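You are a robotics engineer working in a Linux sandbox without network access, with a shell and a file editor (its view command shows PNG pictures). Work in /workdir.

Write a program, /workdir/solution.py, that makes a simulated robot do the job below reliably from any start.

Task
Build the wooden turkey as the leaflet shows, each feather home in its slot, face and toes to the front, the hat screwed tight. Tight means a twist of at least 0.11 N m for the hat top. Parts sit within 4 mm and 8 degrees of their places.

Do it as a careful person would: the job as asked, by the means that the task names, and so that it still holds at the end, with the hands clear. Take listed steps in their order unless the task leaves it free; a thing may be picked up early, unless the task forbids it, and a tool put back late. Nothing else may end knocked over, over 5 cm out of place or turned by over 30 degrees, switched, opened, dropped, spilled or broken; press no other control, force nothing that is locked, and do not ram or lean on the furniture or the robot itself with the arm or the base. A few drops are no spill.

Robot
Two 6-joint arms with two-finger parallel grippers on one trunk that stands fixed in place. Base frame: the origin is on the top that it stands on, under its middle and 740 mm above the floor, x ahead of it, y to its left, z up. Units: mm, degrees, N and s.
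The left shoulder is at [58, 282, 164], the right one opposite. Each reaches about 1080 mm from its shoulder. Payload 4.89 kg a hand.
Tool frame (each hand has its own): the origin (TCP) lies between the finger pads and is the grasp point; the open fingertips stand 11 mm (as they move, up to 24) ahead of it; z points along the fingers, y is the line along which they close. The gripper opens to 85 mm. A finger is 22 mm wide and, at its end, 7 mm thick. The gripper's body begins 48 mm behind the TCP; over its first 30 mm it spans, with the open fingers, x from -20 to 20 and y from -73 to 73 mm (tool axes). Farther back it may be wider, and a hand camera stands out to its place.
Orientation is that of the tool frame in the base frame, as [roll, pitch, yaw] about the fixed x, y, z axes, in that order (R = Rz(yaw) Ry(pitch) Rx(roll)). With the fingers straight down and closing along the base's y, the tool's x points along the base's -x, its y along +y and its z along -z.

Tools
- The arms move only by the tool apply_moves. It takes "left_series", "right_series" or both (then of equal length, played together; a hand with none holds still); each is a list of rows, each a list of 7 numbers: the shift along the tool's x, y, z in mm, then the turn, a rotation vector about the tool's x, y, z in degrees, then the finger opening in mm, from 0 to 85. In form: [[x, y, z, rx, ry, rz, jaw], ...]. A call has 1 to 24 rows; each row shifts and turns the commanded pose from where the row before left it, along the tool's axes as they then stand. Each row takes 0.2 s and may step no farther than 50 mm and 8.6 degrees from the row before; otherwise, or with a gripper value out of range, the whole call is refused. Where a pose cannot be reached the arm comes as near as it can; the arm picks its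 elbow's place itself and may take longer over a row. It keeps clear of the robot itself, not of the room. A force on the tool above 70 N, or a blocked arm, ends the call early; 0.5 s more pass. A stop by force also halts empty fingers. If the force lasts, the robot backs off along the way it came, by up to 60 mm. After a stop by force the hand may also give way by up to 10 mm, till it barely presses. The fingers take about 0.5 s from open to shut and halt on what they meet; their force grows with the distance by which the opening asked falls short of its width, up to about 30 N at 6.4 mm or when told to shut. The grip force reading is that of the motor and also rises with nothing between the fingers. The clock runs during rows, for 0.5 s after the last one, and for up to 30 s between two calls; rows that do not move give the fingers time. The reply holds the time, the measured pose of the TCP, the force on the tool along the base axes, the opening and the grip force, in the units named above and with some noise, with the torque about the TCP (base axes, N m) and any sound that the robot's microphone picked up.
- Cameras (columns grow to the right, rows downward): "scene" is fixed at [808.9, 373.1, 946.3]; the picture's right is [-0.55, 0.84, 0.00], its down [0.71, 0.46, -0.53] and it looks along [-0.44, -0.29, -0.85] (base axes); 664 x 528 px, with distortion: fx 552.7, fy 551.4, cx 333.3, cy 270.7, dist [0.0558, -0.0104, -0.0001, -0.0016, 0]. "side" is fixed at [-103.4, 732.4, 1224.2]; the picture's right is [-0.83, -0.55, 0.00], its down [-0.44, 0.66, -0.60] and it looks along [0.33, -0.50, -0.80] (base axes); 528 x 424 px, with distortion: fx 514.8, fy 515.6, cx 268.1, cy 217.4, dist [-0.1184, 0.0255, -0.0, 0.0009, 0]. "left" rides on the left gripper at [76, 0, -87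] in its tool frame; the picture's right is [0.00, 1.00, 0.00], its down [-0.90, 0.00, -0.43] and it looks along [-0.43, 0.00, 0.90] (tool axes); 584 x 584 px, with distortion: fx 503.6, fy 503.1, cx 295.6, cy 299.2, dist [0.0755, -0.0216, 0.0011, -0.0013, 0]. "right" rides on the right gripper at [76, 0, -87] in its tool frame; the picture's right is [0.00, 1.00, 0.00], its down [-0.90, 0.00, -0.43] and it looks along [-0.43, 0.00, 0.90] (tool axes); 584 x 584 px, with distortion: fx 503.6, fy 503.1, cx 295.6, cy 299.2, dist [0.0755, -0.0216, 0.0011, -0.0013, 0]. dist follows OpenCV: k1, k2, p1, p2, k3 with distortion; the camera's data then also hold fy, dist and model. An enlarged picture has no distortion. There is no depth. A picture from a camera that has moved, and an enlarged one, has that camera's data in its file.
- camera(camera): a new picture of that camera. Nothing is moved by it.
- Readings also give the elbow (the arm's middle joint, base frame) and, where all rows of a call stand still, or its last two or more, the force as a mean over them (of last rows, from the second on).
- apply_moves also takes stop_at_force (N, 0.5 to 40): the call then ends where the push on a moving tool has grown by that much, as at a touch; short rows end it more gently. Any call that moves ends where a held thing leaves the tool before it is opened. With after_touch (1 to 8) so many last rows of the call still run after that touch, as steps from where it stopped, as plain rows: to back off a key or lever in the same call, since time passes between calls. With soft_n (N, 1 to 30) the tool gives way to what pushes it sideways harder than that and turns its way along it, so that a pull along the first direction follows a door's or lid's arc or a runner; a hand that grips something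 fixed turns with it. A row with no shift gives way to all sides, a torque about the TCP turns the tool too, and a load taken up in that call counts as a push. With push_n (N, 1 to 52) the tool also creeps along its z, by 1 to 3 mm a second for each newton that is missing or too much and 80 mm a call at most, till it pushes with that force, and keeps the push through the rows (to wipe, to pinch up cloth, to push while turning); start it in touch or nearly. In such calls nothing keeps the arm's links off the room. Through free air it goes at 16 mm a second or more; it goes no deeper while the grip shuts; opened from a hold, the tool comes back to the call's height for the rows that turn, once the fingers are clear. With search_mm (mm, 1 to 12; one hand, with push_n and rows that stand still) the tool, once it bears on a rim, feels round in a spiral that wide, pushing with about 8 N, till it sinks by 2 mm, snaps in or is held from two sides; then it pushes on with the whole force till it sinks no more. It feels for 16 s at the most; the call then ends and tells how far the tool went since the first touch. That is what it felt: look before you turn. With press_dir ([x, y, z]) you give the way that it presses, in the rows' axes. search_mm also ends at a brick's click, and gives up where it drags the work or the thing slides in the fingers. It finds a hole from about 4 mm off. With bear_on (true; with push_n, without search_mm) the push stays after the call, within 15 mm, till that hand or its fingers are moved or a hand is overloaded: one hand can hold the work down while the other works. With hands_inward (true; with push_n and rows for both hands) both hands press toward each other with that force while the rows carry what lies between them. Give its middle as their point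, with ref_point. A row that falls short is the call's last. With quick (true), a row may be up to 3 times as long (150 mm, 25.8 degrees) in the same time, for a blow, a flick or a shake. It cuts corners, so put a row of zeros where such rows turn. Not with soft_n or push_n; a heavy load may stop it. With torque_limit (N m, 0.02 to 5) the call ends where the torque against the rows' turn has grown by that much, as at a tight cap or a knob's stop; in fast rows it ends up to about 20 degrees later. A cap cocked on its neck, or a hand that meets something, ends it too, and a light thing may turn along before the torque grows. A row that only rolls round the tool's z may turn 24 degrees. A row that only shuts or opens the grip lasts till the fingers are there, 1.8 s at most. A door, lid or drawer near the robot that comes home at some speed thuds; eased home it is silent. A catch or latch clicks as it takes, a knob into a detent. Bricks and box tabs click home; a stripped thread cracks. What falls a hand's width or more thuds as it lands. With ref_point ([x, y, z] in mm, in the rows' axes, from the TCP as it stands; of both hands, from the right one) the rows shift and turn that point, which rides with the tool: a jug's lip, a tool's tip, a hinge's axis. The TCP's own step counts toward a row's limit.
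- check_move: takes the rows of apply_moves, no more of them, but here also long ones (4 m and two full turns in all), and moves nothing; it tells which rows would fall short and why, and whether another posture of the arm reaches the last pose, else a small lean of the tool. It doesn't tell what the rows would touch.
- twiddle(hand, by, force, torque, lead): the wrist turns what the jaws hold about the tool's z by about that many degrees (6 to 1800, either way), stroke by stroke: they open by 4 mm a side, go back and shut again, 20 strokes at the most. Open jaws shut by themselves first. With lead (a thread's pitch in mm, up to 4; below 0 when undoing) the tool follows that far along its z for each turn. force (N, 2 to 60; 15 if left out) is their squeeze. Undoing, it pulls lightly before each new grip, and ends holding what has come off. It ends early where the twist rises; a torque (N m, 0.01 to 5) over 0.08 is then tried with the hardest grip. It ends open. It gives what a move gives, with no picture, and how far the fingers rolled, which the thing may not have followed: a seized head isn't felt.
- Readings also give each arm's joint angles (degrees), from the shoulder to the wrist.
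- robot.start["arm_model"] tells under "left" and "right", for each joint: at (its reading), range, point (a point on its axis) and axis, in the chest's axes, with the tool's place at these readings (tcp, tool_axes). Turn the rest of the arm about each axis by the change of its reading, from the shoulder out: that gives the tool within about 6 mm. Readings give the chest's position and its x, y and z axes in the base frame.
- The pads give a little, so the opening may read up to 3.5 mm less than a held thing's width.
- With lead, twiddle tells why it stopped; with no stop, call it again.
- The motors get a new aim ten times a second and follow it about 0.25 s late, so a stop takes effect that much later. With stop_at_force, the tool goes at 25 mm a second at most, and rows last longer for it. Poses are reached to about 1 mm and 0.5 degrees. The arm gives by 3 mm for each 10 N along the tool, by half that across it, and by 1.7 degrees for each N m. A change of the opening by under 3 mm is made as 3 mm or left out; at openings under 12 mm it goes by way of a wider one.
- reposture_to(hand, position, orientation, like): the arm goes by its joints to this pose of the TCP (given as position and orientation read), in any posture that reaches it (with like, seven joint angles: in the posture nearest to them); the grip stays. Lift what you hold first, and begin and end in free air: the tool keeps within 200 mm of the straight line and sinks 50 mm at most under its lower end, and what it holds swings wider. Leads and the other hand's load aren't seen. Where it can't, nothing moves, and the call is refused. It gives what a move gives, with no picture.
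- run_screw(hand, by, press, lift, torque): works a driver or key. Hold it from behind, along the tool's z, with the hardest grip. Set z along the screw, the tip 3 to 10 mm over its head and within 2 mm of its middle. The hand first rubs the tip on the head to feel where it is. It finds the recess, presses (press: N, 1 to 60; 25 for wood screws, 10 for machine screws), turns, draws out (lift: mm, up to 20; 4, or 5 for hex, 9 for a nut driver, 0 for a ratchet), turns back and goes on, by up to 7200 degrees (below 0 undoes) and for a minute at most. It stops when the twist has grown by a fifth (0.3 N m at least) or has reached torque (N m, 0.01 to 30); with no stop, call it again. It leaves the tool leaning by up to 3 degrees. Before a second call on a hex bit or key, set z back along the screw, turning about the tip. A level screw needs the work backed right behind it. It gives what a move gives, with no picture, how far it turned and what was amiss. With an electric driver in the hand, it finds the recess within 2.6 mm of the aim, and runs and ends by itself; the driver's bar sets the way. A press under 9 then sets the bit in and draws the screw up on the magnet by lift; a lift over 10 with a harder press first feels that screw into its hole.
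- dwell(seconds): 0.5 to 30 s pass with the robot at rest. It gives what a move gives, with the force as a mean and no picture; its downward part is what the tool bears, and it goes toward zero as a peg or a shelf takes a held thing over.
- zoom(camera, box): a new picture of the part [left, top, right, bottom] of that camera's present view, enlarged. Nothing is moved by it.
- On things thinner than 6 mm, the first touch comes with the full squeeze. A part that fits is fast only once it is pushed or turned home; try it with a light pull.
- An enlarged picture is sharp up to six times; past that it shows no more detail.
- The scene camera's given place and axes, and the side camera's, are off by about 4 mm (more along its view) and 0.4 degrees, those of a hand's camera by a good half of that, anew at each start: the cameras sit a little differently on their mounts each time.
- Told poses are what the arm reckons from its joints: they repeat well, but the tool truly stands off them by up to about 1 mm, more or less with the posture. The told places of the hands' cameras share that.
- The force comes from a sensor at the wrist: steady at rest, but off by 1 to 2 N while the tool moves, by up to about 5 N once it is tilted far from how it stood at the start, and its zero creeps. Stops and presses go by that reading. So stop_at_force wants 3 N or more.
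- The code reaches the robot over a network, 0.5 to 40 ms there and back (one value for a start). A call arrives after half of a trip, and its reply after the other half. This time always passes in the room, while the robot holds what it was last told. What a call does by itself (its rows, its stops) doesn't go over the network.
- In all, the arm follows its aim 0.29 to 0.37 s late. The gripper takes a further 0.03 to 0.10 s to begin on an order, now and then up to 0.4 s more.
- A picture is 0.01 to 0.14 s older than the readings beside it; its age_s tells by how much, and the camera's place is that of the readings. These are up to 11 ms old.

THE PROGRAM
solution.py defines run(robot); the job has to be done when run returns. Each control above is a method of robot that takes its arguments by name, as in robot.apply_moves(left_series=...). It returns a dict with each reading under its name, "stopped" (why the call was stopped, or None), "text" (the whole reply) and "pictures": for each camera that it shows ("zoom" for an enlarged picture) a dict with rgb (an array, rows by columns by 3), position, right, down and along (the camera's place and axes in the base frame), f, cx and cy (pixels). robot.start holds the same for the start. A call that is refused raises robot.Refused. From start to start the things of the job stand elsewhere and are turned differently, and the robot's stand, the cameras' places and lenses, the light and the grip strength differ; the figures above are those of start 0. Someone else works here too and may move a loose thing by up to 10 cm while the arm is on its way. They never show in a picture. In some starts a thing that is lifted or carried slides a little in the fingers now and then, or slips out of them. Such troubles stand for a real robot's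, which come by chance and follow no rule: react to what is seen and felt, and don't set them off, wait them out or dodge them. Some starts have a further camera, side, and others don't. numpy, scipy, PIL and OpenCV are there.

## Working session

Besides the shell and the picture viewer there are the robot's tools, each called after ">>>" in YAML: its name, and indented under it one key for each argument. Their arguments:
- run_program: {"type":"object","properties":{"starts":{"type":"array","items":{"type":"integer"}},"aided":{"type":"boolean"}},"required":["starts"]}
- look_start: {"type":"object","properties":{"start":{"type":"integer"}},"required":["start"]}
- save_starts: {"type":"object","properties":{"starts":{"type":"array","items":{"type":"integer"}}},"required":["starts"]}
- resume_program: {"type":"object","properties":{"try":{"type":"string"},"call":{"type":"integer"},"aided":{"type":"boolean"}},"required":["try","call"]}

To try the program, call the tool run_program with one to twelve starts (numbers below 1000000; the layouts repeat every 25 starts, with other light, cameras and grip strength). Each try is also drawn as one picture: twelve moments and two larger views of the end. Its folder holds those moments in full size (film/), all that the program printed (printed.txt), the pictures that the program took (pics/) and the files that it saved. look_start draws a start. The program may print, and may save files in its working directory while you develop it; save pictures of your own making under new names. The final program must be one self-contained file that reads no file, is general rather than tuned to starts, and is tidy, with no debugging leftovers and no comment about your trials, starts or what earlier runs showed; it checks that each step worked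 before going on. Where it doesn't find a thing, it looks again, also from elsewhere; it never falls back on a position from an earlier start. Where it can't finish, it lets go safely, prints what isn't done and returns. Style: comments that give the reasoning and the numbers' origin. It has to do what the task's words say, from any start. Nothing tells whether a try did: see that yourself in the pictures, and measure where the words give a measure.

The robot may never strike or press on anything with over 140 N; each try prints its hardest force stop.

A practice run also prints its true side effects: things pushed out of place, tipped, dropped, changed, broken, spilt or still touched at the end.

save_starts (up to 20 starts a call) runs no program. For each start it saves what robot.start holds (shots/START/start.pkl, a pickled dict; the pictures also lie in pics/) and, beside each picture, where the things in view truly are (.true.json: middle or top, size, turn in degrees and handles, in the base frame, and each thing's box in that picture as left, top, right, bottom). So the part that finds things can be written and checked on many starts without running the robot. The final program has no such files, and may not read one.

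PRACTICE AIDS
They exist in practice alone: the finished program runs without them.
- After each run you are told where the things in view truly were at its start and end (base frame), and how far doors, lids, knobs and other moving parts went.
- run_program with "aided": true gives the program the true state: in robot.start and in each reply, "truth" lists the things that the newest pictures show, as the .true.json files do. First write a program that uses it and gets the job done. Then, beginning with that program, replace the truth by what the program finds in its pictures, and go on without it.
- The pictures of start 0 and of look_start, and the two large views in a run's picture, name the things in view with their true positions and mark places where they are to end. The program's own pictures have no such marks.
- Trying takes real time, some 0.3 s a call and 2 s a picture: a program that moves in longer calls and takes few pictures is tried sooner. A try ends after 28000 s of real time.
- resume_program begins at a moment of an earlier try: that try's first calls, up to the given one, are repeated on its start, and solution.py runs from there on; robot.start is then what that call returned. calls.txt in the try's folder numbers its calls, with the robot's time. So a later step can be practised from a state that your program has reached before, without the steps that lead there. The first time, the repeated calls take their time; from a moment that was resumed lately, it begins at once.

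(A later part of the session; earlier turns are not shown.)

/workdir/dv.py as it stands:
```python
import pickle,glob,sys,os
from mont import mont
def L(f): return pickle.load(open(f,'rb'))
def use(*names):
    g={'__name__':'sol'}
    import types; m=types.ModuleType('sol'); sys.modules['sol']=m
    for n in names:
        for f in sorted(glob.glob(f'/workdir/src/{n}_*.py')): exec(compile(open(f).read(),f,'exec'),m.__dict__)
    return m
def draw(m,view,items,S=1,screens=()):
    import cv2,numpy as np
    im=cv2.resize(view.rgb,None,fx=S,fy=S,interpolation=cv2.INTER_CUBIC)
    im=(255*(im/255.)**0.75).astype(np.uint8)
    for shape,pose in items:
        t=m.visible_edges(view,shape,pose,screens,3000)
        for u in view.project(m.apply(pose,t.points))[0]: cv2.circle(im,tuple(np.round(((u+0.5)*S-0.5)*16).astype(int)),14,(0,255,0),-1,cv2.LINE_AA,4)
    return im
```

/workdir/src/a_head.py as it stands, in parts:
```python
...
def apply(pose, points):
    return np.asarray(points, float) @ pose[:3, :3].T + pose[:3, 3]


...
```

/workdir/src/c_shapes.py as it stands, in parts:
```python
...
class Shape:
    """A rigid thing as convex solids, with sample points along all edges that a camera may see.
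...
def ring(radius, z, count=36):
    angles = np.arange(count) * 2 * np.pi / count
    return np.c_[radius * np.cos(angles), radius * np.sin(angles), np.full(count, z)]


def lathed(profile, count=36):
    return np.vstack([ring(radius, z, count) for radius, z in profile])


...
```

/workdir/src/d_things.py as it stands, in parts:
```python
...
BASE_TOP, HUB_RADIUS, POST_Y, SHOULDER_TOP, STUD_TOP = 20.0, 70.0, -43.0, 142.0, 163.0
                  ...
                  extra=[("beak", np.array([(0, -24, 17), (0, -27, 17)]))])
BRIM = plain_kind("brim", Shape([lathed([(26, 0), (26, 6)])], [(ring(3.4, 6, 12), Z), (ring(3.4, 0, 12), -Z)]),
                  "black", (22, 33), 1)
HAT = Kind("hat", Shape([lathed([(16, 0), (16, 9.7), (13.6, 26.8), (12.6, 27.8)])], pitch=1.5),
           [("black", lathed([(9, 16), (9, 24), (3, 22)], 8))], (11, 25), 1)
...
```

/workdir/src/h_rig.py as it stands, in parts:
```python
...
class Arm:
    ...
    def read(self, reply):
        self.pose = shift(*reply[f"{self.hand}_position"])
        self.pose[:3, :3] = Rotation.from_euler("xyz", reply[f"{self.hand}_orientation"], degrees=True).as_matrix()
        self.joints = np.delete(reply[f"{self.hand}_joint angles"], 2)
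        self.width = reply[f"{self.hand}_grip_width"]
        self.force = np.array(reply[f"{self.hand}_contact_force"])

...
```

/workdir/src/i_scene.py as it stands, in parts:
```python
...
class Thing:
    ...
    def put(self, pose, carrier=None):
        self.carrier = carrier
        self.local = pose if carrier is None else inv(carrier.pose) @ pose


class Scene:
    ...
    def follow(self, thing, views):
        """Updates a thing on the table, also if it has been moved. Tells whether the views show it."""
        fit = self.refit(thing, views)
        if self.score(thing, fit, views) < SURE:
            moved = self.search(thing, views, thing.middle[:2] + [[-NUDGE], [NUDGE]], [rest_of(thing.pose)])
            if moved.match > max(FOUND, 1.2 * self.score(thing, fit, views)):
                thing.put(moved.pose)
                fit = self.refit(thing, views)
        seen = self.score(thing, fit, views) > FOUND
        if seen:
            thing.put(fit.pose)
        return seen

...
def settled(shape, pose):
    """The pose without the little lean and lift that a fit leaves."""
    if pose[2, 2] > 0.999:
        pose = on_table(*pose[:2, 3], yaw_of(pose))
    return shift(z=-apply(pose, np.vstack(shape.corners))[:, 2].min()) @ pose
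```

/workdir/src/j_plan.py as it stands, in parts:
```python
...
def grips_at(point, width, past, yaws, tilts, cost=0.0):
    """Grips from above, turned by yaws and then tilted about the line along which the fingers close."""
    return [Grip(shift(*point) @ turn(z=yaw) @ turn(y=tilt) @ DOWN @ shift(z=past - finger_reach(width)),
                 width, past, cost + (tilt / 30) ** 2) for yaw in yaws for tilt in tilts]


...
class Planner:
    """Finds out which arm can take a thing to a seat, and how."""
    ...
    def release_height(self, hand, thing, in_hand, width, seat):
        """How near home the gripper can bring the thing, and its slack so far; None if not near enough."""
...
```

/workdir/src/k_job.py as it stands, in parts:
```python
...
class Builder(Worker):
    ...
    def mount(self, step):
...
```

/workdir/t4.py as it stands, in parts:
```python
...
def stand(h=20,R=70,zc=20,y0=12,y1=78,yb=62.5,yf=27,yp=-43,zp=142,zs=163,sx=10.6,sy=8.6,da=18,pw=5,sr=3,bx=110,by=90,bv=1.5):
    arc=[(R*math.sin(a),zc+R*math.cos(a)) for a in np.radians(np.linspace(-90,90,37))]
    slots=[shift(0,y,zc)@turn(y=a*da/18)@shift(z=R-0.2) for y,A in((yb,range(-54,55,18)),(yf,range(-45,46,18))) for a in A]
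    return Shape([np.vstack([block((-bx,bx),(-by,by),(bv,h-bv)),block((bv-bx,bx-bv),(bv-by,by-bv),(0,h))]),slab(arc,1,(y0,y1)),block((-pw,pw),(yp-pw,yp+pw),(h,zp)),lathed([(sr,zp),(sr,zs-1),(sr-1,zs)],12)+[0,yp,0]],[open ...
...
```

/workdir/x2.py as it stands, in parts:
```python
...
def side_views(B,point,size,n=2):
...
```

```bash
cd /workdir && cat src/j_plan.py src/k_job.py
```

```text
# ---------------------------------------------------------------- choosing grips

HOVER = 100.0  # from this far above its grip, a thing is in the middle of the hand's picture
LET_GO = 6  # by this much the fingers open to let go of a thing in its seat
STAND_OFF = 50.0  # from this far, the camera sees a seat past the thing that is to go there


@dataclass(eq=False)
class Grip:
    tool: np.ndarray  # the tool's pose in the thing's frame
    width: float
    past: float  # how far the fingertips reach past the point that is gripped
    cost: float


def grips_at(point, width, past, yaws, tilts, cost=0.0):
    """Grips from above, turned by yaws and then tilted about the line along which the fingers close."""
    return [Grip(shift(*point) @ turn(z=yaw) @ turn(y=tilt) @ DOWN @ shift(z=past - finger_reach(width)),
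                 width, past, cost + (tilt / 30) ** 2) for yaw in yaws for tilt in tilts]


def grips_of(kind):
    tilts, all_round = (0, -15, 15, -30, 30), range(0, 360, 30)
    if kind in FEATHERS:
        width, _, top = kind.shape.high
        # With the short grip, the gripper's knuckles stay above the row of feathers behind.
        # A grip by the edges leaves more ways for the wrist, but does not set the faces straight.
        return (grips_at((0, 0, top - 14), 8, 14, (0, 180), tilts + (-45, 45))
                + grips_at((0, 0, top - 6), 8, 6, (0, 180), (0,), 0.5)
                + grips_at((0, 0, QUILL + 0.71 * (top - QUILL)), 2 * width, 6, (90, 270), tilts + (-45, 45), 3.0))
    return {
        # Heel and inner toes give three points of contact; the sides give only two.
        FEET: grips_at((0, -12, 6), 56.5, 5, (0, 180), tilts) + grips_at((0, -29, 6), 57.5, 5, (90, 270), tilts, 0.5),
        BODY: grips_at((0, 0, 28), 58, 10, all_round, tilts),
        WINGS: grips_at((0, 0, 44), 28, 7, (0, 180), tilts) + grips_at((0, 0, 38), 78, 10, (90, 270), tilts, 2.0),
        COLLAR: grips_at((0, 0, 9), 32, 7, all_round, tilts),
        HEAD: grips_at((0, 0, 18), 42, 8, (65, 90, 115, 245, 270, 295), tilts),
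        BRIM: grips_at((0, 0, 4), 52, 3.5, all_round, tilts[:3]),
        HAT: grips_at((0, 0, 7), 32, 4.5, all_round, tilts[:1])}[kind]


def above_table(grip, pose):
    """The grip, drawn back as far as the table asks; None if too little of it is left."""
    tool = pose @ grip.tool
    back = max(0.0, 0.8 - apply(tool, np.vstack(pad_solids(grip.width)))[:, 2].min()) / max(-tool[2, 2], 0.01)
    if back > grip.past or abs(tool[2, 1]) > 0.3 or tool[2, 2] > -0.3:
        return None
    return Grip(grip.tool @ shift(z=-back), grip.width, grip.past - back, grip.cost)


@dataclass(eq=False)
class Seat:
    """A place for a thing, which goes in by sinking along the z of pose."""
    carrier: Thing
    pose: np.ndarray  # of the thing when it is home, in the carrier's frame
    entry: float  # how far out of home it first meets the seat
    spare: float = 0.0  # how far out of home it may be let go

    def turns(self, kind):
        """The ways in which a thing of that kind fits this seat."""
        return [replace(self, pose=self.pose @ turn(z=yaw)) for yaw in range(0, 360, max(kind.period, 30))]

    def at(self, height):
        return self.carrier.pose @ self.pose @ shift(z=height)


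@dataclass(eq=False)
class Plan:
    arm: Arm
    thing: Thing
    grip: Grip
    seat: Seat
    cost: float
    opening: int = OPEN  # on the way to the grip


def postures_for(hand, poses):
    postures = [inverse(hand, pose) for pose in poses]
    return None if any(posture is None for posture in postures) else np.array(postures)


def strain(postures):
    """A cost for postures near the joints' ends, where a small correction may not be possible."""
    return np.sum(np.maximum(0, 1 - np.minimum(postures - JOINT_LOW, JOINT_HIGH - postures).min(0) / 12) ** 2) * 4


def way_to_grip(tool):
    return [shift(z=height) @ tool for height in np.linspace(0, HOVER, 11)]


def heights_to(seat):
    """How far out of its home a thing is on its way there: finely where it may be let go."""
    top = seat.entry + STAND_OFF
    return np.r_[np.arange(top, seat.spare + 3, -8), np.linspace(seat.spare, 0, 1 + math.ceil(seat.spare / 4))]


class Planner:
    """Finds out which arm can take a thing to a seat, and how."""

    def __init__(self, scene):
        self.scene = scene
        self.room = lru_cache(None)(lambda hand, *but: Room(hand, scene.obstacles(but)))
        self.parked = {}
        for hand in HANDS:
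            free = self.room(hand).slack(PARKED, gripper_lumps(OPEN, 12)) > 5
            self.parked[hand] = robot_balls(hand, np.array(PARKED)[free])[0]

    def slack(self, room, poses, *openings):
        """The slack at each pose of a way, with the other arm parked where it hinders least."""
        postures = [inverse(room.hand, pose) for pose in poses]
        postures = np.array(list(takewhile(lambda posture: posture is not None, postures)))
        slack = np.full(len(poses), -np.inf)
        if len(postures):
            balls = robot_balls(room.hand, postures[[0, -1]])[0].reshape(-1, 4)
            apart = ball_gap(balls, self.parked[other(room.hand)]).max(initial=-1) - SELF_MARGIN
            slack[:len(postures)] = np.min([room.slack(postures, gripper_lumps(opening, 4)) for opening in openings],
                                           0, initial=apart)
        return slack

    def opening_for(self, hand, thing, grip):
        """The opening with which the fingers get to the grip, and their slack; None if none does."""
        poses = way_to_grip(thing.pose @ grip.tool)
        for extra in (20, 12, 7):
            opening = min(round(grip.width + extra), OPEN)
            if all(self.slack(self.room(hand), some, opening).min() >= AT_WORK for some in (poses[:1], poses)):
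                return opening, self.slack(self.room(hand, thing), poses[1:4], opening).min()
        return None

    def release_height(self, hand, thing, in_hand, width, seat):
        """How near home the gripper can bring the thing, and its slack so far; None if not near enough."""
        heights, room = heights_to(seat), self.room(hand, thing)
        openings = round(width), min(round(width + LET_GO), OPEN)
        poses = [seat.at(height) @ inv(in_hand) for height in heights]
        last = np.argmax(heights <= seat.spare)
        if self.slack(room, poses[last:last + 1], *openings)[0] < AT_WORK:
            return None
        slack = np.minimum.accumulate(self.slack(room, poses, *openings))
        free = np.sum(slack >= AT_WORK)
        return (heights[free - 1], slack[last]) if free > last else None

    def best(self, arms, things, seats, grips=None):
        """The cheapest plan that takes one of the things to one of the seats, or None."""
        plans = []
        for thing in things:
            for grip in filter(None, (above_table(grip, thing.pose) for grip in grips or grips_of(thing.kind))):
                for arm in arms:
                    pick = postures_for(arm.hand, way_to_grip(thing.pose @ grip.tool)[::10])
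                    for seat in seats if pick is not None else ():
                        place = postures_for(arm.hand, [seat.at(height) @ grip.tool
                                                        for height in (seat.spare, seat.entry + STAND_OFF)])
                        if place is not None:
                            way = travel(pick[1] - arm.joints) + travel(place[1] - pick[1])
                            cost = grip.cost + strain(pick) + strain(place) + way / 2000
                            plans.append(Plan(arm, thing, grip, seat, cost))
        good, openings = [], {}
        for plan in sorted(plans, key=lambda plan: plan.cost):
            if len(good) > 7 or any(plan.cost > earlier.cost for earlier in good):
                break
            key = plan.arm, plan.grip
            if key not in openings:
                openings[key] = self.opening_for(plan.arm.hand, plan.thing, plan.grip)
            release = openings[key] and self.release_height(plan.arm.hand, plan.thing, inv(plan.grip.tool),
                                                            plan.grip.width, plan.seat)
            if release:
                plan.opening = openings[key][0]
                plan.cost += min(release[0] / 20, 1) + 2 / openings[key][1] + 1 / release[1]
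                good.append(plan)
        return min(good, key=lambda plan: plan.cost, default=None)


def turkey(scene):
    """The leaflet's steps in their order. Each is a list of parts' kinds with their seats."""
    steps = []
    for rack, row in ((LONG_RACK, BACK_ROW), (SHORT_RACK, FRONT_ROW)):
        kinds = FAN[rack]
        angles = 18 * (np.arange(len(kinds)) - (len(kinds) - 1) / 2)
        # From the outside in, so that the camera has room on the inner side.
        steps.append([(kinds[index], Seat(scene.stand, slot_pose(row, angles[index]) @ shift(z=-SLOT_DEPTH), SLOT_DEPTH))
                      for index in np.argsort(-abs(angles), kind="stable")])
    height = BASE_TOP
    for kind, hole, rise in ((FEET, 0, 10), (BODY, 0, 56), (WINGS, 40, 8), (COLLAR, 0, 14), (HEAD, 0, 36),
                             (BRIM, 0, 6), (HAT, 0, 0)):
        # A part may slide the rest of its way once the post is 14 mm up its hole.
        spare = 0.0 if kind is HAT else 8.0 if kind is BRIM else SHOULDER_TOP - 14 - height
        steps.append([(kind, Seat(scene.stand, shift(0, POST_Y, height - hole), STUD_TOP - height, spare))])
        height += rise
    return steps


# ---------------------------------------------------------------- getting about and looking

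# Camera places and targets that show the left half of the table; the right arm takes their
# mirror images. The hand stays well above the cards, which are the tallest things at 265 mm.
SURVEY = [((400, 250, 640), (230, 280, 0), 0), ((260, 130, 600), (480, 170, 0), 0),
          ((200, 120, 600), (60, 190, 0), -60), ((330, 300, 620), (520, 480, 0), 0),
          ((420, 330, 620), (250, 560, 0), 0)]
ABOVE_ALL = 330.0


class Worker:
    """Takes the hands about the table, and keeps the scene up to date with their cameras."""

    def __init__(self, robot):
        self.rig, self.scene = Rig(robot), Scene()
        self.arms = list(self.rig.arms.values())

    def idle(self, arm):
        return self.rig.arms[other(arm.hand)]

    def way(self, arm, goal):
        room = Room(arm.hand, self.scene.obstacles([arm.load]), self.idle(arm).joints)
        lumps = np.vstack([gripper_lumps(opening, 10) for opening in {arm.opening, arm.opening if arm.load else arm.jaw}])
        load = apply(arm.load.local, shape_lumps(arm.load.kind.shape)) if arm.load else NO_LUMPS
        return route(room, arm.joints, goal, lumps, load)

    def go(self, arm, way):
        poses = []
        for a, b in zip(way, way[1:]):
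            poses += poses[-1:] * 2 + by_joints(arm.hand, a, b)  # it halts at each corner
        self.rig.move(arm, poses)

    def park(self, arm, keep_free, wide=50.0):
        """Parks an arm clear of the balls keep_free. Tells whether that worked."""
        spots = np.array(PARKED)
        gaps = np.minimum(ball_gap(robot_balls(arm.hand, spots)[0], keep_free), wide)
        free = Room(arm.hand, self.scene.obstacles()).slack(spots, gripper_lumps(OPEN, 12)) > 5
        for index in np.lexsort((travel(spots - arm.joints), -gaps)):
            way = self.way(arm, spots[index]) if free[index] and gaps[index] > SELF_MARGIN else None
            if way is not None:
                self.go(arm, way)
                return True
        return False

    def travel(self, arm, pose, then=(), sight=np.zeros((0, 4))):
        """Takes a hand to a pose, with the other arm out of the way of that and of the poses then."""
        postures = postures_for(arm.hand, [pose, *then])
        if postures is None:
            raise Setback(f"the {arm.hand} arm cannot reach there")
        idle = self.idle(arm)
        keep_free = np.vstack([*robot_balls(arm.hand, postures)[0], sight])
        passed = robot_balls(arm.hand, np.linspace(arm.joints, postures[0], 6))[0].reshape(-1, 4)
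        for needed in (keep_free, np.vstack([keep_free, passed])):
            if ball_gap(robot_balls(idle.hand, idle.joints)[0][0], needed) < 40 or idle.pose[2, 3] < ABOVE_ALL:
                self.park(idle, needed)
            way = self.way(arm, postures[0])
            if way is not None:
                return self.go(arm, way)
        raise Setback(f"the {arm.hand} arm finds no free way")

    def survey(self):
        views = []
        for arm in self.arms:
            for eye, target, heading in SURVEY:
                pose = looking(eye, target, heading)
                self.travel(arm, pose if arm.hand == "left" else MIRROR @ pose @ MIRROR)
                views.append(self.rig.look(arm))
        return views

    def look_down_on(self, point, size, earlier):
        """Views of a place from above all things, from elsewhere than the earlier views."""
        eyes = np.array([view.pose[:3, 3] for view in earlier] + [np.full(3, 1e4)])
        options = []
        for arm, heading, lean in product(self.arms, range(0, 360, 30), (5, 20, 35)):
            pose = aimed_at(point, (ABOVE_ALL + 130 - point[2]) / math.cos(math.radians(lean)), heading, lean)
            posture = inverse(arm.hand, pose)
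            if posture is not None:
                eye = apply(pose, CAMERA_AT)
                sight = beads(point + [0, 0, 25], eye, 12, 20)[:-4]
                hidden = sum(shape.hides(apply(inv(at), eye), apply(inv(at), point[None] + [0, 0, 5]))[0]
                             for shape, at in self.scene.screens() if shape.distance(apply(inv(at), point)) > 30)
                own = np.vstack([MAST, arm_balls(arm.hand, posture)[0][0, :WRIST_BALL + 5]])
                hidden += ball_gap(own, sight) < 0
                cost = (5 * hidden + 3 * np.exp(-np.linalg.norm(eyes - eye, axis=1) / 120).sum() + lean / 50
                        + travel(posture - arm.joints) / 2000 + strain(posture[None]))
                options.append((cost, arm, pose, posture, sight))
        for _, arm, pose, posture, sight in sorted(options, key=lambda option: option[0]):
            if Room(arm.hand, self.scene.obstacles()).slack([posture], gripper_lumps(OPEN, 12))[0] > 10:
                self.travel(arm, pose, sight=sight)
                return [self.rig.look(arm), self.rig.look(arm, point + block(*[(-size, size)] * 2, (0, 1)))]
        return []

    def find(self, thing, views, region, rests=(np.eye(4),)):
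        """Searches the views for a thing, and adds views of the likeliest places till it is sure."""
        closer = []
        for looks in range(4):
            fit = self.scene.search(thing, views + closer, region, rests, 4 + 2 * looks)
            if fit.match > SURE or fit.pose is None or looks == 3:
                break
            shape = thing.kind.shape
            closer += self.look_down_on(apply(fit.pose, shape.middle), shape.radius + 40, closer[::2])
        if fit.match > FOUND:
            thing.put(fit.pose)
        return fit.match > FOUND

    def look_round(self):
        for arm in self.arms:
            self.rig.glide(arm, shift(z=max(450 - arm.pose[2, 3], 0)) @ arm.aim, ROW_SHIFT)
            self.rig.calibrate(arm)
        views = self.survey()
        self.scene.region = table_bounds(views)
        for thing in self.scene.loose:
            self.find(thing, views, TABLE)
        for rack in self.scene.racks:
            self.scene.sort_feathers(rack, views)


# ---------------------------------------------------------------- building

class Builder(Worker):

    def check_site(self, arm, thing):
        """Looks at a thing that is about to be touched, and at what stands round it."""
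        views = [self.rig.look(arm)]
        if not self.scene.follow(thing.base, views):
            raise Setback(f"the {thing.base.kind.name} is not where it was")
        return views

    def pick(self, plan):
        arm, thing, grip, rig = plan.arm, plan.thing, plan.grip, self.rig
        arm.jaw = plan.opening
        way = way_to_grip(thing.pose @ grip.tool)
        self.travel(arm, way[-1], way[:1])
        tips = apply(way[0], np.vstack(pad_solids(plan.opening)))[:, 2].min()
        for height in (thing.corners[:, 2].max() - tips + 10, None):
            before = thing.pose
            self.check_site(arm, thing)
            if np.any(np.greater(gap(before, thing.pose), (10, 10))):
                raise Setback(f"the {thing.kind.name} has been moved")
            if height:
                rig.glide(arm, shift(z=height) @ thing.pose @ grip.tool)
        short = rig.feel(arm, thing.pose @ grip.tool)
        if short > 3:
            rig.glide(arm, shift(z=HOVER) @ arm.aim)
            raise Setback(f"the fingers met something on their way to the {thing.kind.name}")
        rig.set_jaw(arm, 0)
        if abs(arm.width - grip.width) > 4:
            rig.set_jaw(arm, plan.opening)
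            rig.glide(arm, shift(z=HOVER) @ arm.aim)
            raise Setback(f"the fingers missed the {thing.kind.name}")
        arm.load, thing.carrier, thing.local = thing, arm, inv(grip.tool)
        rig.glide(arm, shift(z=HOVER) @ arm.aim)

    def in_hand(self, arm, views):
        thing = arm.load
        doubt = [2, 0.5, 1.5, 0.6, 2, 0.7] if thing.kind in FEATHERS else [2, 0.5, 1.5, 1.5, 2, 3]
        fit = fit_pose(thing.kind.shape, thing.pose, views, doubt, self.scene.screens([thing]), 3.0, 0.2, arm.pose)
        thing.put(fit.pose, arm)
        return fit

    def sight(self, arm, seat):
        """Measures the held thing and its seat in the same pictures, so that the camera's errors cancel."""
        thing, carrier = arm.load, seat.carrier
        views = self.check_site(arm, carrier)
        views.append(self.rig.look(arm, np.vstack([thing.corners, apply(seat.at(0), block((-25, 25), (-25, 25), (seat.entry,)))])))
        self.in_hand(arm, views)
        shape = carrier.kind.shape
        fit = fit_pose(shape, settled(shape, carrier.pose), views, [3, 3, 1.5, 0.3, 0.3, 1.5],
                       self.scene.screens([carrier]), 2.5, 0.2)
        carrier.put(fit.pose)

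    def insert(self, arm, seat, width):
        thing, rig = arm.load, self.rig

        def tool_at(height):
            return seat.at(height) @ inv(thing.local)

        self.travel(arm, tool_at(seat.entry + STAND_OFF), [tool_at(seat.spare)])
        self.sight(arm, seat)
        rig.glide(arm, tool_at(seat.entry + 8))
        self.sight(arm, seat)
        release = Planner(self.scene).release_height(arm.hand, thing, thing.local, width, seat)
        if release is None:
            raise Setback(f"there is no room to put in the {thing.kind.name}")
        rig.glide(arm, tool_at(seat.entry + 3))
        short = rig.feel(arm, tool_at(release[0] - (1 if release[0] == 0 else 0)))
        if short > 2.5:
            raise Setback(f"the {thing.kind.name} did not go in")
        rig.set_jaw(arm, width + LET_GO)
        arm.load = None
        away = shift(*seat.at(0)[:3, 2] * (seat.entry + 30 - release[0]))
        thing.put(seat.at(0), seat.carrier)
        rig.glide(arm, away @ arm.aim)

    def mount(self, step):
        planner = Planner(self.scene)
        for kind, seat in step:
            things = [thing for thing in self.scene.known() if thing.kind is kind and not thing.built]
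            plan = planner.best(self.arms, things, seat.turns(kind))
            if plan:
                self.pick(plan)
                self.insert(plan.arm, plan.seat, plan.grip.width)
                plan.thing.built = True
                step.remove((kind, seat))
                return
        raise Setback("no plan")

    def build(self):
        self.look_round()
        for step in turkey(self.scene):
            while step:
                self.mount(step)


def run(robot):
    Builder(robot).build()
```

```bash
cd /workdir && cat devlog.py x2.py mk.sh pr.sh vw.py
```

```text
# ======== dev logging
import pickle,time as _time,traceback
np.set_printoptions(precision=1,suppress=True,linewidth=200)
G={'n':0,'calls':0,'t':0,'B':None,'cpu':_time.process_time()}
def log(*a): print(f"[{G['calls']} {G['t']:.0f}s]",*a)
_call=Rig.call
def call(self,control,**kw):
    r=_call(self,control,**kw); G['calls']+=1; G['t']=r.get('time',G['t']); G['last']=r
    if 'left_position' in r:
        ex=[l for l in r['text'].split('\n') if l.strip() and not l.startswith(('left_','right_','chest','time','head','truth')) and 'joints allow' not in l]
        ex=[l.replace('the force on the tool changed by as much as was asked','TOUCH')[:260 if 'TOUCH' not in l and 'as much as' not in l else 45] for l in ex]
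        if ex and control not in('camera','zoom'): log('  !',control,' | '.join(ex))
    if r.get('truth'): G['truth']=r['truth']
    return r
Rig.call=call
_look=Rig.look
def look(self,arm,points=None,masked=True):
    v=_look(self,arm,points,masked); v.n=G['calls']; B=G['B']
    d=dict(rgb=cv2.imencode('.jpg',v.rgb,[1,96])[1],f=v.f,centre=v.centre,pose=v.pose,white=v.white,depth=cv2.imencode('.png',np.clip(v.depth,0,65535).astype(np.uint16))[1],hand=arm.hand,tool=arm.pose,width=arm.width,zoom=points is not None,
           things=[(t.kind.name,t.pose,'arm' if isinstance(t.carrier,Arm) else t.carrier and t.carrier.kind.name,t.built) for t in B.scene.known()],truth=G.get('truth'))
    pickle.dump(d,open(f'view{v.n:04d}.pkl','wb')); return v
Rig.look=look
def wrap(cls,name,show):
    f=getattr(cls,name)
    def g(self,*a,**k):
        pre=show(self,a,None,True)
        r=f(self,*a,**k); s=show(self,a,r,pre)
        if s: log(s)
        return r
    setattr(cls,name,g)
def P3(T): return f"({T[0,3]:.0f},{T[1,3]:.0f},{T[2,3]:.0f};{yaw_of(T):.0f})"
wrap(Scene,'search',lambda s,a,r,p: None if p is True else f" search {a[0].kind.name} {r.match:.2f} {P3(r.pose) if r.pose is not None else ''} views {len(a[1])}")
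_score=Scene.score
def score(self,thing,fit,views):
    r=_score(self,thing,fit,views); G['score']=f'{fit.match:.2f} n{fit.count:.0f} s{r:.2f}'; return r
Scene.score=score
wrap(Scene,'follow',lambda s,a,r,p: a[0].pose if p is True else f"  follow {a[0].kind.name} {r} {G['score']} {step_between(p,a[0].pose)[[0,1,5]]}")
wrap(Builder,'in_hand',lambda s,a,r,p: a[0].load.local if p is True else f"  in hand {r.match:.2f} n{r.count:.0f} {step_between(p,a[0].load.local)}")
wrap(Rig,'feel',lambda s,a,r,p: None if p is True else f"  feel short {r:.1f} off {step_between(a[1],a[0].pose)} F {a[0].force}")
wrap(Rig,'set_jaw',lambda s,a,r,p: None if p is True else f"  jaw {a[1]} -> {a[0].width} F {a[0].force}")
wrap(Worker,'way',lambda s,a,r,p: _time.process_time() if p is True else (f"  way {a[0].hand} {None if r is None else len(r)} {_time.process_time()-p:.1f}s" if r is None or len(r)>2 else None))
_pick=Builder.pick
def pick(self,plan):
    log('PICK',plan.thing.kind.name,plan.arm.hand,P3(plan.thing.pose),f"grip cost {plan.grip.cost:.1f} w {plan.grip.width} open {plan.opening} cpu {_time.process_time()-G['cpu']:.0f}"); return _pick(self,plan)
Builder.pick=pick
_init=Worker.__init__
def init(self,robot): _init(self,robot); G['B']=self
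Worker.__init__=init

def insert(self, arm, seat, width):
    thing, rig = arm.load, self.rig
    def tool_at(height): return seat.at(height) @ inv(thing.local)
    self.travel(arm, tool_at(seat.entry + STAND_OFF), [tool_at(seat.spare)])
    self.sight(arm, seat); g1=tool_at(seat.entry-21)
    rig.glide(arm, tool_at(seat.entry + 8))
    self.sight(arm, seat); log('  second sight moves goal by',step_between(g1,tool_at(seat.entry-21)))
    release = Planner(self.scene).release_height(arm.hand, thing, thing.local, width, seat)
    rig.glide(arm, tool_at(seat.entry + 3))
    goal=tool_at(release[0] - (1 if release[0] == 0 else 0))
    short = rig.feel(arm, goal)
    log('bottom at', round(apply(inv(self.scene.stand.pose),thing.pose[:3,3])[2],1))
    if thing.kind is HAT:
        rig.look(arm,thing.corners)
        z0=arm.pose
        for k in range(5):
            r=rig.call('twiddle',hand=arm.hand,by=900 if k else 180,torque=0.16,lead=1.0)
            log('twiddle',step_between(z0,arm.pose),arm.force,r[arm.hand+'_torque'],arm.width,arm.joints)
            arm.aim=arm.pose
            v=[rig.look(arm,thing.corners)]
            f=fit_pose(thing.kind.shape,thing.pose,v,[2,2,4,1,1,1],self.scene.screens([thing]))
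            log('hat',round(f.match,2),(inv(self.scene.stand.pose)@f.pose)[:3,3])
            if 'twist' in r['text'] or 'torque ' in str(r['stopped']): break
    elif short > 3.5:
        rig.follow(arm,[arm.aim]*2,push_n=8,search_mm=3)
        log('after search',step_between(goal,arm.pose),arm.force)
        arm.aim=arm.pose
    rig.set_jaw(arm, width + LET_GO)
    arm.load = None
    away = shift(*seat.at(0)[:3, 2] * (seat.entry + 40 - release[0]))
    thing.put(seat.at(0), seat.carrier)
    rig.glide(arm, away @ arm.aim)
    v=[rig.look(arm),rig.look(arm,thing.corners)]
    self.scene.follow(self.scene.stand,v[:1])
    f=fit_pose(thing.kind.shape,thing.pose,v,[.5,.5,4,1,1,4],self.scene.screens([thing]))
    log('seated',round(f.match,2),step_between(thing.pose,f.pose))
Builder.insert=insert
def side_views(B,point,size,n=2):
    done=0
    for heading in range(0,360,30):
        for arm,lean in product(B.arms,(80,70,60)):
            T=aimed_at(point,260,heading,lean); q=inverse(arm.hand,T)
            if q is None or arm.load or Room(arm.hand,B.scene.obstacles()).slack([q],gripper_lumps(85,10))[0]<16: continue
            try: B.travel(arm,T)
            except Setback as e: print(e); continue
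            B.rig.look(arm,point+block((-size,size),(-size,size),(-size,size))); log('side view',heading,lean); done+=1
            if done>=n: return
            break
def run(robot):
    B=Builder(robot); B.look_round()
    for step in turkey(B.scene)[2:]:
        while step: B.mount(step)
    side_views(B,apply(B.scene.stand.pose,[0,POST_Y,135]),35,2)
#!/bin/bash
cd /workdir; cat src/*.py "$@" > solution.py; python3 -m pyflakes solution.py 2>/dev/null | head; python3 -c "import ast;ast.parse(open('solution.py').read())"
#!/bin/bash
grep -v "^  File\|^    " /workdir/runs/$(printf %03d $1)_*/printed.txt
from dv import *
m=use(*'abcdefghijk'); globals().update({k:v for k,v in vars(m).items() if not k.startswith('__')})
np.set_printoptions(precision=2,suppress=True,linewidth=160)
KINDS={k.name:k for k in (STAND,LONG_RACK,SHORT_RACK,LEAFLET,COLOUR_CARD,FEET,BODY,WINGS,COLLAR,HEAD,BRIM,HAT,*FEATHERS)}
def RUN(r): return glob.glob(f'/workdir/runs/{int(r):03d}_*')[0]
def LV(r,n):
    d=L(f'{RUN(r)}/view{int(n):04d}.pkl'); P=d['pose']
    v=View(dict(rgb=cv2.imdecode(d['rgb'],1),f=d['f'],cx=d['centre'][0],cy=d['centre'][1],position=P[:3,3],right=P[:3,0],down=P[:3,1],along=P[:3,2]))
    v.white=d['white']; dp=cv2.imdecode(d['depth'],-1).astype(np.float32); dp[dp>60000]=np.inf; v.depth=dp; v.d=d; v.n=int(n)
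    v.things=[(KINDS[n],p,c,b) for n,p,c,b in d['things']]; return v
def nums(r): return sorted(int(f[-8:-4]) for f in glob.glob(RUN(r)+'/view*.pkl'))
def overlay(v,S=1,on=True):
    it=[(k.shape,p) for k,p,c,b in v.things]
    im=draw(m,v,it if on else [],S,it); im=np.ascontiguousarray(im); cv2.putText(im,str(v.n),(4,22),0,0.7,(255,0,0),2); return im
if __name__=='__main__':
    r=sys.argv[1]; ims=[overlay(LV(r,n.rstrip('-')),1,not n.endswith('-')) for n in sys.argv[2:]]
    n=len(ims); mont(ims,'v/a.png',n if n<4 else 3 if n<7 else 4,None if n<4 else 480 if n<7 else 380,1.0)
```

```bash
cd /workdir && cat dv.py mont.py t10.py t13.py; ./pr.sh 16 | tail -70; ls runs/016*/ | head -30; cat runs/016*/calls.txt | tail -30
```

```text
import pickle,glob,sys,os
from mont import mont
def L(f): return pickle.load(open(f,'rb'))
def use(*names):
    g={'__name__':'sol'}
    import types; m=types.ModuleType('sol'); sys.modules['sol']=m
    for n in names:
        for f in sorted(glob.glob(f'/workdir/src/{n}_*.py')): exec(compile(open(f).read(),f,'exec'),m.__dict__)
    return m
def draw(m,view,items,S=1,screens=()):
    import cv2,numpy as np
    im=cv2.resize(view.rgb,None,fx=S,fy=S,interpolation=cv2.INTER_CUBIC)
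    im=(255*(im/255.)**0.75).astype(np.uint8)
    for shape,pose in items:
        t=m.visible_edges(view,shape,pose,screens,3000)
        for u in view.project(m.apply(pose,t.points))[0]: cv2.circle(im,tuple(np.round(((u+0.5)*S-0.5)*16).astype(int)),14,(0,255,0),-1,cv2.LINE_AA,4)
    return im
import sys,pickle,numpy as np,cv2
from PIL import Image
def load(f):
    return pickle.load(open(f,'rb'))['rgb'] if f.endswith('.pkl') else np.array(Image.open(f).convert('RGB'))
def mont(ims,out,n=3,sz=None,gamma=1.0):
    h,w=ims[0].shape[:2]
    if sz: w,h=sz,int(h*sz/w)
    ims=[cv2.resize(i,(w,h),interpolation=cv2.INTER_AREA if i.shape[1]>w else cv2.INTER_CUBIC) for i in ims]
    while len(ims)%n: ims.append(ims[0]*0)
    m=np.vstack([np.hstack(ims[k:k+n]) for k in range(0,len(ims),n)])
    if gamma!=1: m=(255*(m/255.)**gamma).astype(np.uint8)
    Image.fromarray(m).save(out)
if __name__=='__main__':
    n=int(sys.argv[2]); sz=int(sys.argv[3]); g=float(sys.argv[4])
    mont([load(f) for f in sys.argv[5:]],sys.argv[1],n,sz or None,g)
from dv import *
m=use('a','b','c','d','e','f'); globals().update({k:v for k,v in vars(m).items() if not k.startswith('__')})
import time,json
np.set_printoptions(precision=2,suppress=True,linewidth=160)
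def mkview(p,C):
    v=View(p); v.pose=v.pose@C; r=p['reading']; h=p['cam']
    balls=[MAST,*PEDESTALS.values()]
    for a in HANDS:
        b,T=arm_balls(a,np.delete(r[a+'_joint angles'],2)); balls.append(b[0] if a!=h else b[0][:-10])
        if a!=h: balls.append(hand_balls(T)[0])
    v.note_robot(np.vstack(balls),[apply(p['tool'][h],s) for s in gripper_solids(round(r[h+'_grip_width']))[:12]])
    v.note_white(np.log([170,170,170.])); return v
def survey(s):
    ps=[L(f) for f in sorted(glob.glob(f'runs/00[89]_start{s}/*.pkl'))]; C={}
    for h in HANDS:
        vs=[]
        for p in ps:
            if p['cam']==h: v=View(p); v.pose=inv(p['tool'][h])@v.pose; vs.append(v)
        f=fit_pose(Shape(pad_solids(85),pitch=1.),np.eye(4),vs,[2,2,2,.1,.1,.1],reach=3,finest=.15); C[h]=inv(vs[0].pose)@inv(f.pose)@vs[0].pose
    return [mkview(p,C[p['cam']]) for p in ps]
def truth(s):
    T={}
    for f in glob.glob(f'shots/{s}/pics/*.true.json'):
        for t in json.load(open(f))['things']: T[(t['name'],tuple(t['centre']))]=t
    return list(T.values())
def racked(kind,fs,pl): return Shape(kind.shape.corners+[c+[x,y,7] for x,y in pl for c in fs.corners],kind.shape.marks,4.)
WH={LONG_RACK:racked(LONG_RACK,LONG_SHAPE,LONG_PLACES),SHORT_RACK:racked(SHORT_RACK,SHORT_SHAPE,SHORT_PLACES)}
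def findall(views):
    screens=[]; out={}; reg=table_bounds(views); print(reg.ravel(),end=' ')
    for k in (STAND,LONG_RACK,SHORT_RACK,COLOUR_CARD,LEAFLET,FEET,BODY,WINGS,HEAD,BRIM,HAT,COLLAR):
        f=search(k,WH.get(k,k.shape),views,screens,reg); out[k.name]=f
        if f.pose is not None and f.match>0.15: screens.append((k.bulk or WH.get(k,k.shape),f.pose))
    return out,screens
def ortho(views,z,res=1.6):
    G=np.stack(np.meshgrid(np.arange(-100,700,res),np.arange(-700,700,res),[z],indexing='ij'),-1)[:,:,0]
    best=np.zeros(G.shape[:2]); out=np.zeros(G.shape[:2]+(3,),np.uint8)
    for v in views:
        uv,d=v.project(G); w=v.shows(uv,d)*unit(v.pose[:3,3]-G)[...,2]; im=v.sample(v.rgb,uv)
        out[w>best]=im[w>best]; best=np.maximum(best,w)
    return out
if __name__=='__main__':
  ims=[]
  for s in sys.argv[1:]:
    t=time.time(); views=survey(s); out,screens=findall(views)
    print(s,round(time.time()-t),' '.join(f"{k[:7]}:{f.match:.2f}" for k,f in out.items()))
    er=[]
    for t in truth(s):
        for n,k in(('stand',STAND),('feet',FEET),('body',BODY)):
            if n in t['name'] and out[n].pose is not None: er.append((n,np.round(apply(out[n].pose,k.shape.middle)[:2]-t['centre'][:2]).tolist(),round((yaw_of(out[n].pose)-t['yaw']+k.period/2)%k.period-k.period/2)))
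    print('    ',er)
    pickle.dump({k:f.pose for k,f in out.items()},open(f'v/found{s}.pkl','wb'))
    im=ortho(views,12.)
    for k in (STAND,LONG_RACK,SHORT_RACK,COLOUR_CARD,LEAFLET)+(FEET,BODY,WINGS,COLLAR,HEAD,BRIM,HAT):
        P=out[k.name].pose
        if P is None: continue
        for c in (k.bulk or k.shape).corners:
            cv2.polylines(im,[cv2.convexHull(((apply(P,c)[:,1::-1]+[700,100])/1.6).astype(np.int32))],True,(0,255,0),1)
        cv2.putText(im,k.name,tuple(((P[1::-1,3]+[725,100])/1.6).astype(int)),0,0.45,(0,0,255))
    ims.append(im)
  mont(ims[:6],'v/a.png',2,None,0.8)
from dv import *
m=use(*'abcdefghij'); globals().update({k:v for k,v in vars(m).items() if not k.startswith('__')})
np.set_printoptions(precision=1,suppress=True,linewidth=160)
import time
def scene_of(s):
    F=L(f'v/found{s}.pkl'); sc=Scene()
    for t in sc.loose: t.put(settled(t.kind.shape,F[t.kind.name]) if t not in sc.cards else F[t.kind.name])
    return sc
if __name__=='__main__':
  st=L('shots/0/start.pkl')
  for s in sys.argv[1:]:
    sc=scene_of(s); arms=[Arm(h,st) for h in HANDS]; t0=time.time(); out=[]
    for a in arms: a.joints=PARKED[0]
    for step in turkey(sc):
      while step:
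        pl=Planner(sc)
        for i,(kind,seat) in enumerate(step):
            things=[t for t in sc.known() if t.kind is kind and not t.built]
            p=pl.best(arms,things,seat.turns(kind))
            if p: break
        step.pop(i)
        if p is None:
            can=[a.hand[0] for a in arms if any(g and pl.opening_for(a.hand,things[0],g) for g in (above_table(g,things[0].pose) for g in grips_of(kind)))]
            out.append('!!'+kind.name.replace(' feather','').replace(' ','_')+':'+''.join(can)); t=things[0]
        else:
            r=pl.release_height(p.arm.hand,p.thing,inv(p.grip.tool),p.grip.width,p.seat)[0]
            out.append('*'*i+f"{p.arm.hand[0]}{p.grip.cost:.1f}"+(f"/{r:.0f}" if r else '')); t=p.thing; seat=p.seat
            p.arm.joints=inverse(p.arm.hand,seat.at(seat.entry+50)@p.grip.tool)
        t.put(seat.at(0),sc.stand); t.built=True
    print(s,round(time.time()-t0),' '.join(out),flush=True)
[83 134s]   jaw 34 -> 34.5 F [-0.1 -0.3  0. ]
[86 136s]   follow stand True 0.73 n322 s0.50 [0.6 1.  0.2]
[86 136s] seated 0.63 [ 0.  -0.9  0.  -0.3 -0.8 -0.4]
[86 136s] PICK collar right (447,146,0;-1) grip cost 0.0 w 32 open 52 cpu 27
[88 140s]   follow collar True 0.69 n133 s0.34 [0.4 0.4 0.1]
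[90 142s]   follow collar True 0.61 n132 s0.45 [-0.2  0.1 -0.2]
[91 143s]   feel short 0.5 off [ 0.2  0.5  0.2  0.1 -0.1 -0.1] F [0.  0.2 0.5]
[92 144s]   jaw 0 -> 31.6 F [-0.2  0.2  0.5]
[95 148s]   follow stand True 0.73 n304 s0.46 [-0.4  0.6 -0.1]
[96 148s]   in hand 0.67 n195 [-0.7 -1.2  2.2 -0.2  0.3  0.5]
[98 150s]   follow stand True 0.69 n309 s0.45 [0.1 0.1 0. ]
[99 150s]   in hand 0.72 n196 [ 0.1  0.1  0.5  0.2 -0.2 -0.2]
[99 150s]   second sight moves goal by [-0.1 -0.   0.3 -0.1  0.3 -0.1]
[101 153s]   ! apply_moves stopped in row 7 (right hand): TOUCH; the com
[101 153s]   feel short 43.9 off [  0.   -0.4 -43.9  -0.2   0.    0.4] F [-0.8 -1.1  0.4]
[101 153s] bottom at 141.6
[102 160s]   ! apply_moves the right tool went since the first touch: [-0.8, -0.7, -45.8] | stopped in row 2 (right hand): it sank and bears again, or is held from two sides; the commanded pose is now the measured one
[102 160s] after search [ 1.2  0.3  1.9 -0.  -0.2  0.4] [0.3 0.2 1.3]
[103 161s]   jaw 38 -> 38.3 F [ 0.1 -0.1  0. ]
[106 163s]   follow stand True 0.73 n318 s0.46 [ 0.1 -0.2  0. ]
[106 163s] seated 0.83 [-0.7 -1.2  3.2 -0.2 -0.  -0.1]
[106 163s] PICK head left (191,-256,-1;-29) grip cost 0.0 w 42 open 62 cpu 27
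[107 167s]   way left None 1.0s
[111 180s]   follow head True 0.63 n168 s0.41 [-2.9 -2.2  1.2]
[113 181s]   follow head True 0.70 n166 s0.38 [-0.1  0.3  0.3]
[114 184s]   feel short 0.2 off [0.  0.1 0.1 0.2 0.1 0.2] F [-0.4  0.1  0.7]
[115 185s]   jaw 0 -> 41.2 F [-0.3 -0.2  0.3]
[118 189s]   follow stand True 0.73 n317 s0.51 [-1.1 -1.1  0.1]
[119 189s]   in hand 0.62 n258 [ 0.3 -0.   0.2  0.1 -0.3  0.2]
[121 191s]   follow stand True 0.76 n323 s0.48 [0.  0.3 0. ]
[122 191s]   in hand 0.59 n259 [ 0.2  0.1 -0.3  0.5  0.   0.3]
[122 191s]   second sight moves goal by [-0.1 -0.1 -0.2  0.  -0.2  0.2]
[124 194s]   ! apply_moves stopped in row 8 (left hand): TOUCH; the comm
[124 194s]   feel short 33.4 off [ -0.5  -0.5 -33.4  -0.   -0.1   0.2] F [-0.5 -0.7  0.3]
[124 194s] bottom at 140.4
[125 200s]   ! apply_moves the left tool went since the first touch: [0.1, 0.1, -9.9] | stopped in row 2 (left hand): it sank and bears again, or is held from two sides; the commanded pose is now the measured one
[125 200s] after search [ 0.1 -0.3 -1.9 -0.1 -0.3 -0.4] [-0.6 -0.1  2.8]
[126 201s]   jaw 48 -> 47.6 F [-0.8 -0.2  1.2]
[129 202s]   follow stand True 0.77 n313 s0.50 [-0.1 -0.3  0. ]
[129 202s] seated 0.64 [-0.3  0.3  1.4 -0.2 -0.  -0.1]
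[129 202s] PICK brim left (458,340,1;1) grip cost 0.0 w 52 open 72 cpu 30
[131 206s]   follow brim True 0.78 n91 s0.57 [-0.3 -1.5 -6.9]
[133 208s]   follow brim True 0.62 n96 s0.43 [ 0.8 -0.8 -4.5]
[134 210s]   feel short 0.8 off [-0.2 -0.6  0.5  0.1 -0.4 -0.1] F [-0.7 -0.3  0.4]
[135 211s]   jaw 0 -> 51.9 F [-0.3 -0.3  0.7]
[138 216s]   follow stand True 0.76 n318 s0.50 [-0.1 -0.1 -0. ]
[139 216s]   in hand 0.51 n154 [-1.6  1.3  1.9  0.3 -1.2  0.4]
[141 218s]   follow stand True 0.76 n316 s0.48 [-0.1  0.3 -0. ]
[142 218s]   in hand 0.74 n151 [-1.   0.3  0.2 -1.2 -0.2  0. ]
[142 218s]   second sight moves goal by [-1.3 -0.1  0.1 -1.   1.  -0. ]
[144 221s]   ! apply_moves stopped in row 5 (left hand): TOUCH; the comm
[144 221s]   feel short 4.4 off [ 0.1 -0.5 -4.3 -0.2  0.1 -0.3] F [0.1 0.6 1.4]
[144 221s] bottom at 147.3
[145 227s]   ! apply_moves the left tool went since the first touch: [-2.3, 0.8, -0.1] | stopped in row 2 (left hand): it sank and bears again, or is held from two sides; the commanded pose is now the measured one
[145 227s] after search [ 1.5 -2.3 -3.9 -0.4 -0.4 -0.2] [-0.5  0.2  1.3]
[146 228s]   jaw 58 -> 58.0 F [0.1 0.5 0.1]
[149 229s]   follow stand True 0.74 n313 s0.50 [-1.6 -0.3 -0.7]
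[149 229s] seated 0.72 [-0.4  0.4  3.  -0.8 -1.3 -0.6]
[149 229s] PICK hat right (462,-464,-1;29) grip cost 0.0 w 32 open 52 cpu 30
[152 238s]   follow hat True 0.61 n109 s0.43 [-1.4  2.5  5.5]
[154 240s]   follow hat True 0.60 n116 s0.43 [ 0.4 -0.2  3.3]
[155 242s]   feel short 0.7 off [-0.6 -0.3 -0.2 -0.2 -0.   0.1] F [-0.1 -0.1  0.3]
[156 243s]   jaw 0 -> 31.6 F [-0.2  0.   0.4]
[159 248s]   follow stand True 0.73 n326 s0.49 [ 1.5  0.7 -0.1]
[160 248s]   in hand 0.77 n147 [-1.1  1.6  2.3 -0.1  0.6 -0. ]
[162 249s]   follow stand True 0.73 n337 s0.50 [0.1 1.2 0.2]
[163 249s]   in hand 0.76 n146 [ 0.3  0.1  0.1 -0.5 -0.3 -0.5]
[163 249s]   second sight moves goal by [ 0.1  0.1 -0.   0.1  0.6 -0.4]
Traceback (most recent call last):
TypeError: 'NoneType' object is not subscriptable
calls.txt
film
film.png
pics
printed.txt
solution.py
view0003.pkl
view0006.pkl
view0008.pkl
view0010.pkl
view0012.pkl
view0014.pkl
view0016.pkl
view0018.pkl
view0020.pkl
view0022.pkl
view0024.pkl
view0026.pkl
view0028.pkl
view0030.pkl
view0035.pkl
view0036.pkl
view0038.pkl
view0039.pkl
view0044.pkl
view0045.pkl
view0048.pkl
view0050.pkl
view0055.pkl
view0056.pkl
135 211.2 s apply_moves
136 213.1 s apply_moves
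137 216.4 s apply_moves
138 216.4 s camera
139 216.5 s zoom
140 218.0 s apply_moves
141 218.1 s camera
142 218.1 s zoom
143 219.3 s apply_moves
144 221.2 s apply_moves
145 226.6 s apply_moves
146 227.6 s apply_moves
147 229.1 s apply_moves
148 229.1 s camera
149 229.2 s zoom
150 232.7 s apply_moves
151 237.8 s apply_moves
152 237.8 s camera
153 239.5 s apply_moves
154 239.5 s camera
155 241.7 s apply_moves
156 243.4 s apply_moves
157 245.2 s apply_moves
158 247.9 s apply_moves
159 248.0 s camera
160 248.1 s zoom
161 249.4 s apply_moves
162 249.4 s camera
163 249.5 s zoom
164 250.6 s apply_moves
```

```bash
cd /workdir && python3 - <<'E'
import re
s=open('src/d_things.py').read()
s=s.replace('Shape([lathed([(26, 0), (26, 6)])], [(ring(3.4, 6, 12), Z), (ring(3.4, 0, 12), -Z)])','Shape([lathed([(26, 0), (26, 8)])], [(ring(4.3, 8, 12), Z), (ring(4.3, 0, 12), -Z)])')
open('src/d_things.py','w').write(s)
s=open('src/j_plan.py').read()
s=s.replace('(BRIM, 0, 6)','(BRIM, 0, 8)').replace('HAT: grips_at((0, 0, 7), 32, 4.5','HAT: grips_at((0, 0, 8), 32, 4').replace('BRIM: grips_at((0, 0, 4), 52, 3.5','BRIM: grips_at((0, 0, 5), 52, 3.5')
open('src/j_plan.py','w').write(s)
s=open('src/i_scene.py').read()
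s=s.replace('''        if seen:
            thing.put(fit.pose)''','''        if seen:
            thing.put(settled(thing.kind.shape, fit.pose))''')
open('src/i_scene.py','w').write(s)
s=open('x2.py').read()
s=s.replace("release = Planner(self.scene).release_height(arm.hand, thing, thing.local, width, seat)","release = Planner(self.scene).release_height(arm.hand, thing, thing.local, width, seat) or (0,0)")
s=s.replace("elif short > 3.5:","elif short > 5:")
s=s.replace("""        while step: B.mount(step)
""","""        if step[0][0] is HAT: side_views(B,apply(B.scene.stand.pose,[0,POST_Y,135]),35,2); side_views(B,apply(B.scene.stand.pose,[0,POST_Y,70]),55,1)
        while step: B.mount(step)
""").replace("35,2)\n","35,2)\n")
s=s.replace("for k in range(5):","for k in range(7):")
open('x2.py','w').write(s)
E
tail -8 x2.py; ./mk.sh devlog.py x2.py; ls runs | tail -4
```

```text
            if done>=n: return
            break
def run(robot):
    B=Builder(robot); B.look_round()
    for step in turkey(B.scene)[2:]:
        if step[0][0] is HAT: side_views(B,apply(B.scene.stand.pose,[0,POST_Y,135]),35,2); side_views(B,apply(B.scene.stand.pose,[0,POST_Y,70]),55,1)
        while step: B.mount(step)
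    side_views(B,apply(B.scene.stand.pose,[0,POST_Y,135]),35,2)
013_start0
014_start0
015_start0
016_start2
```

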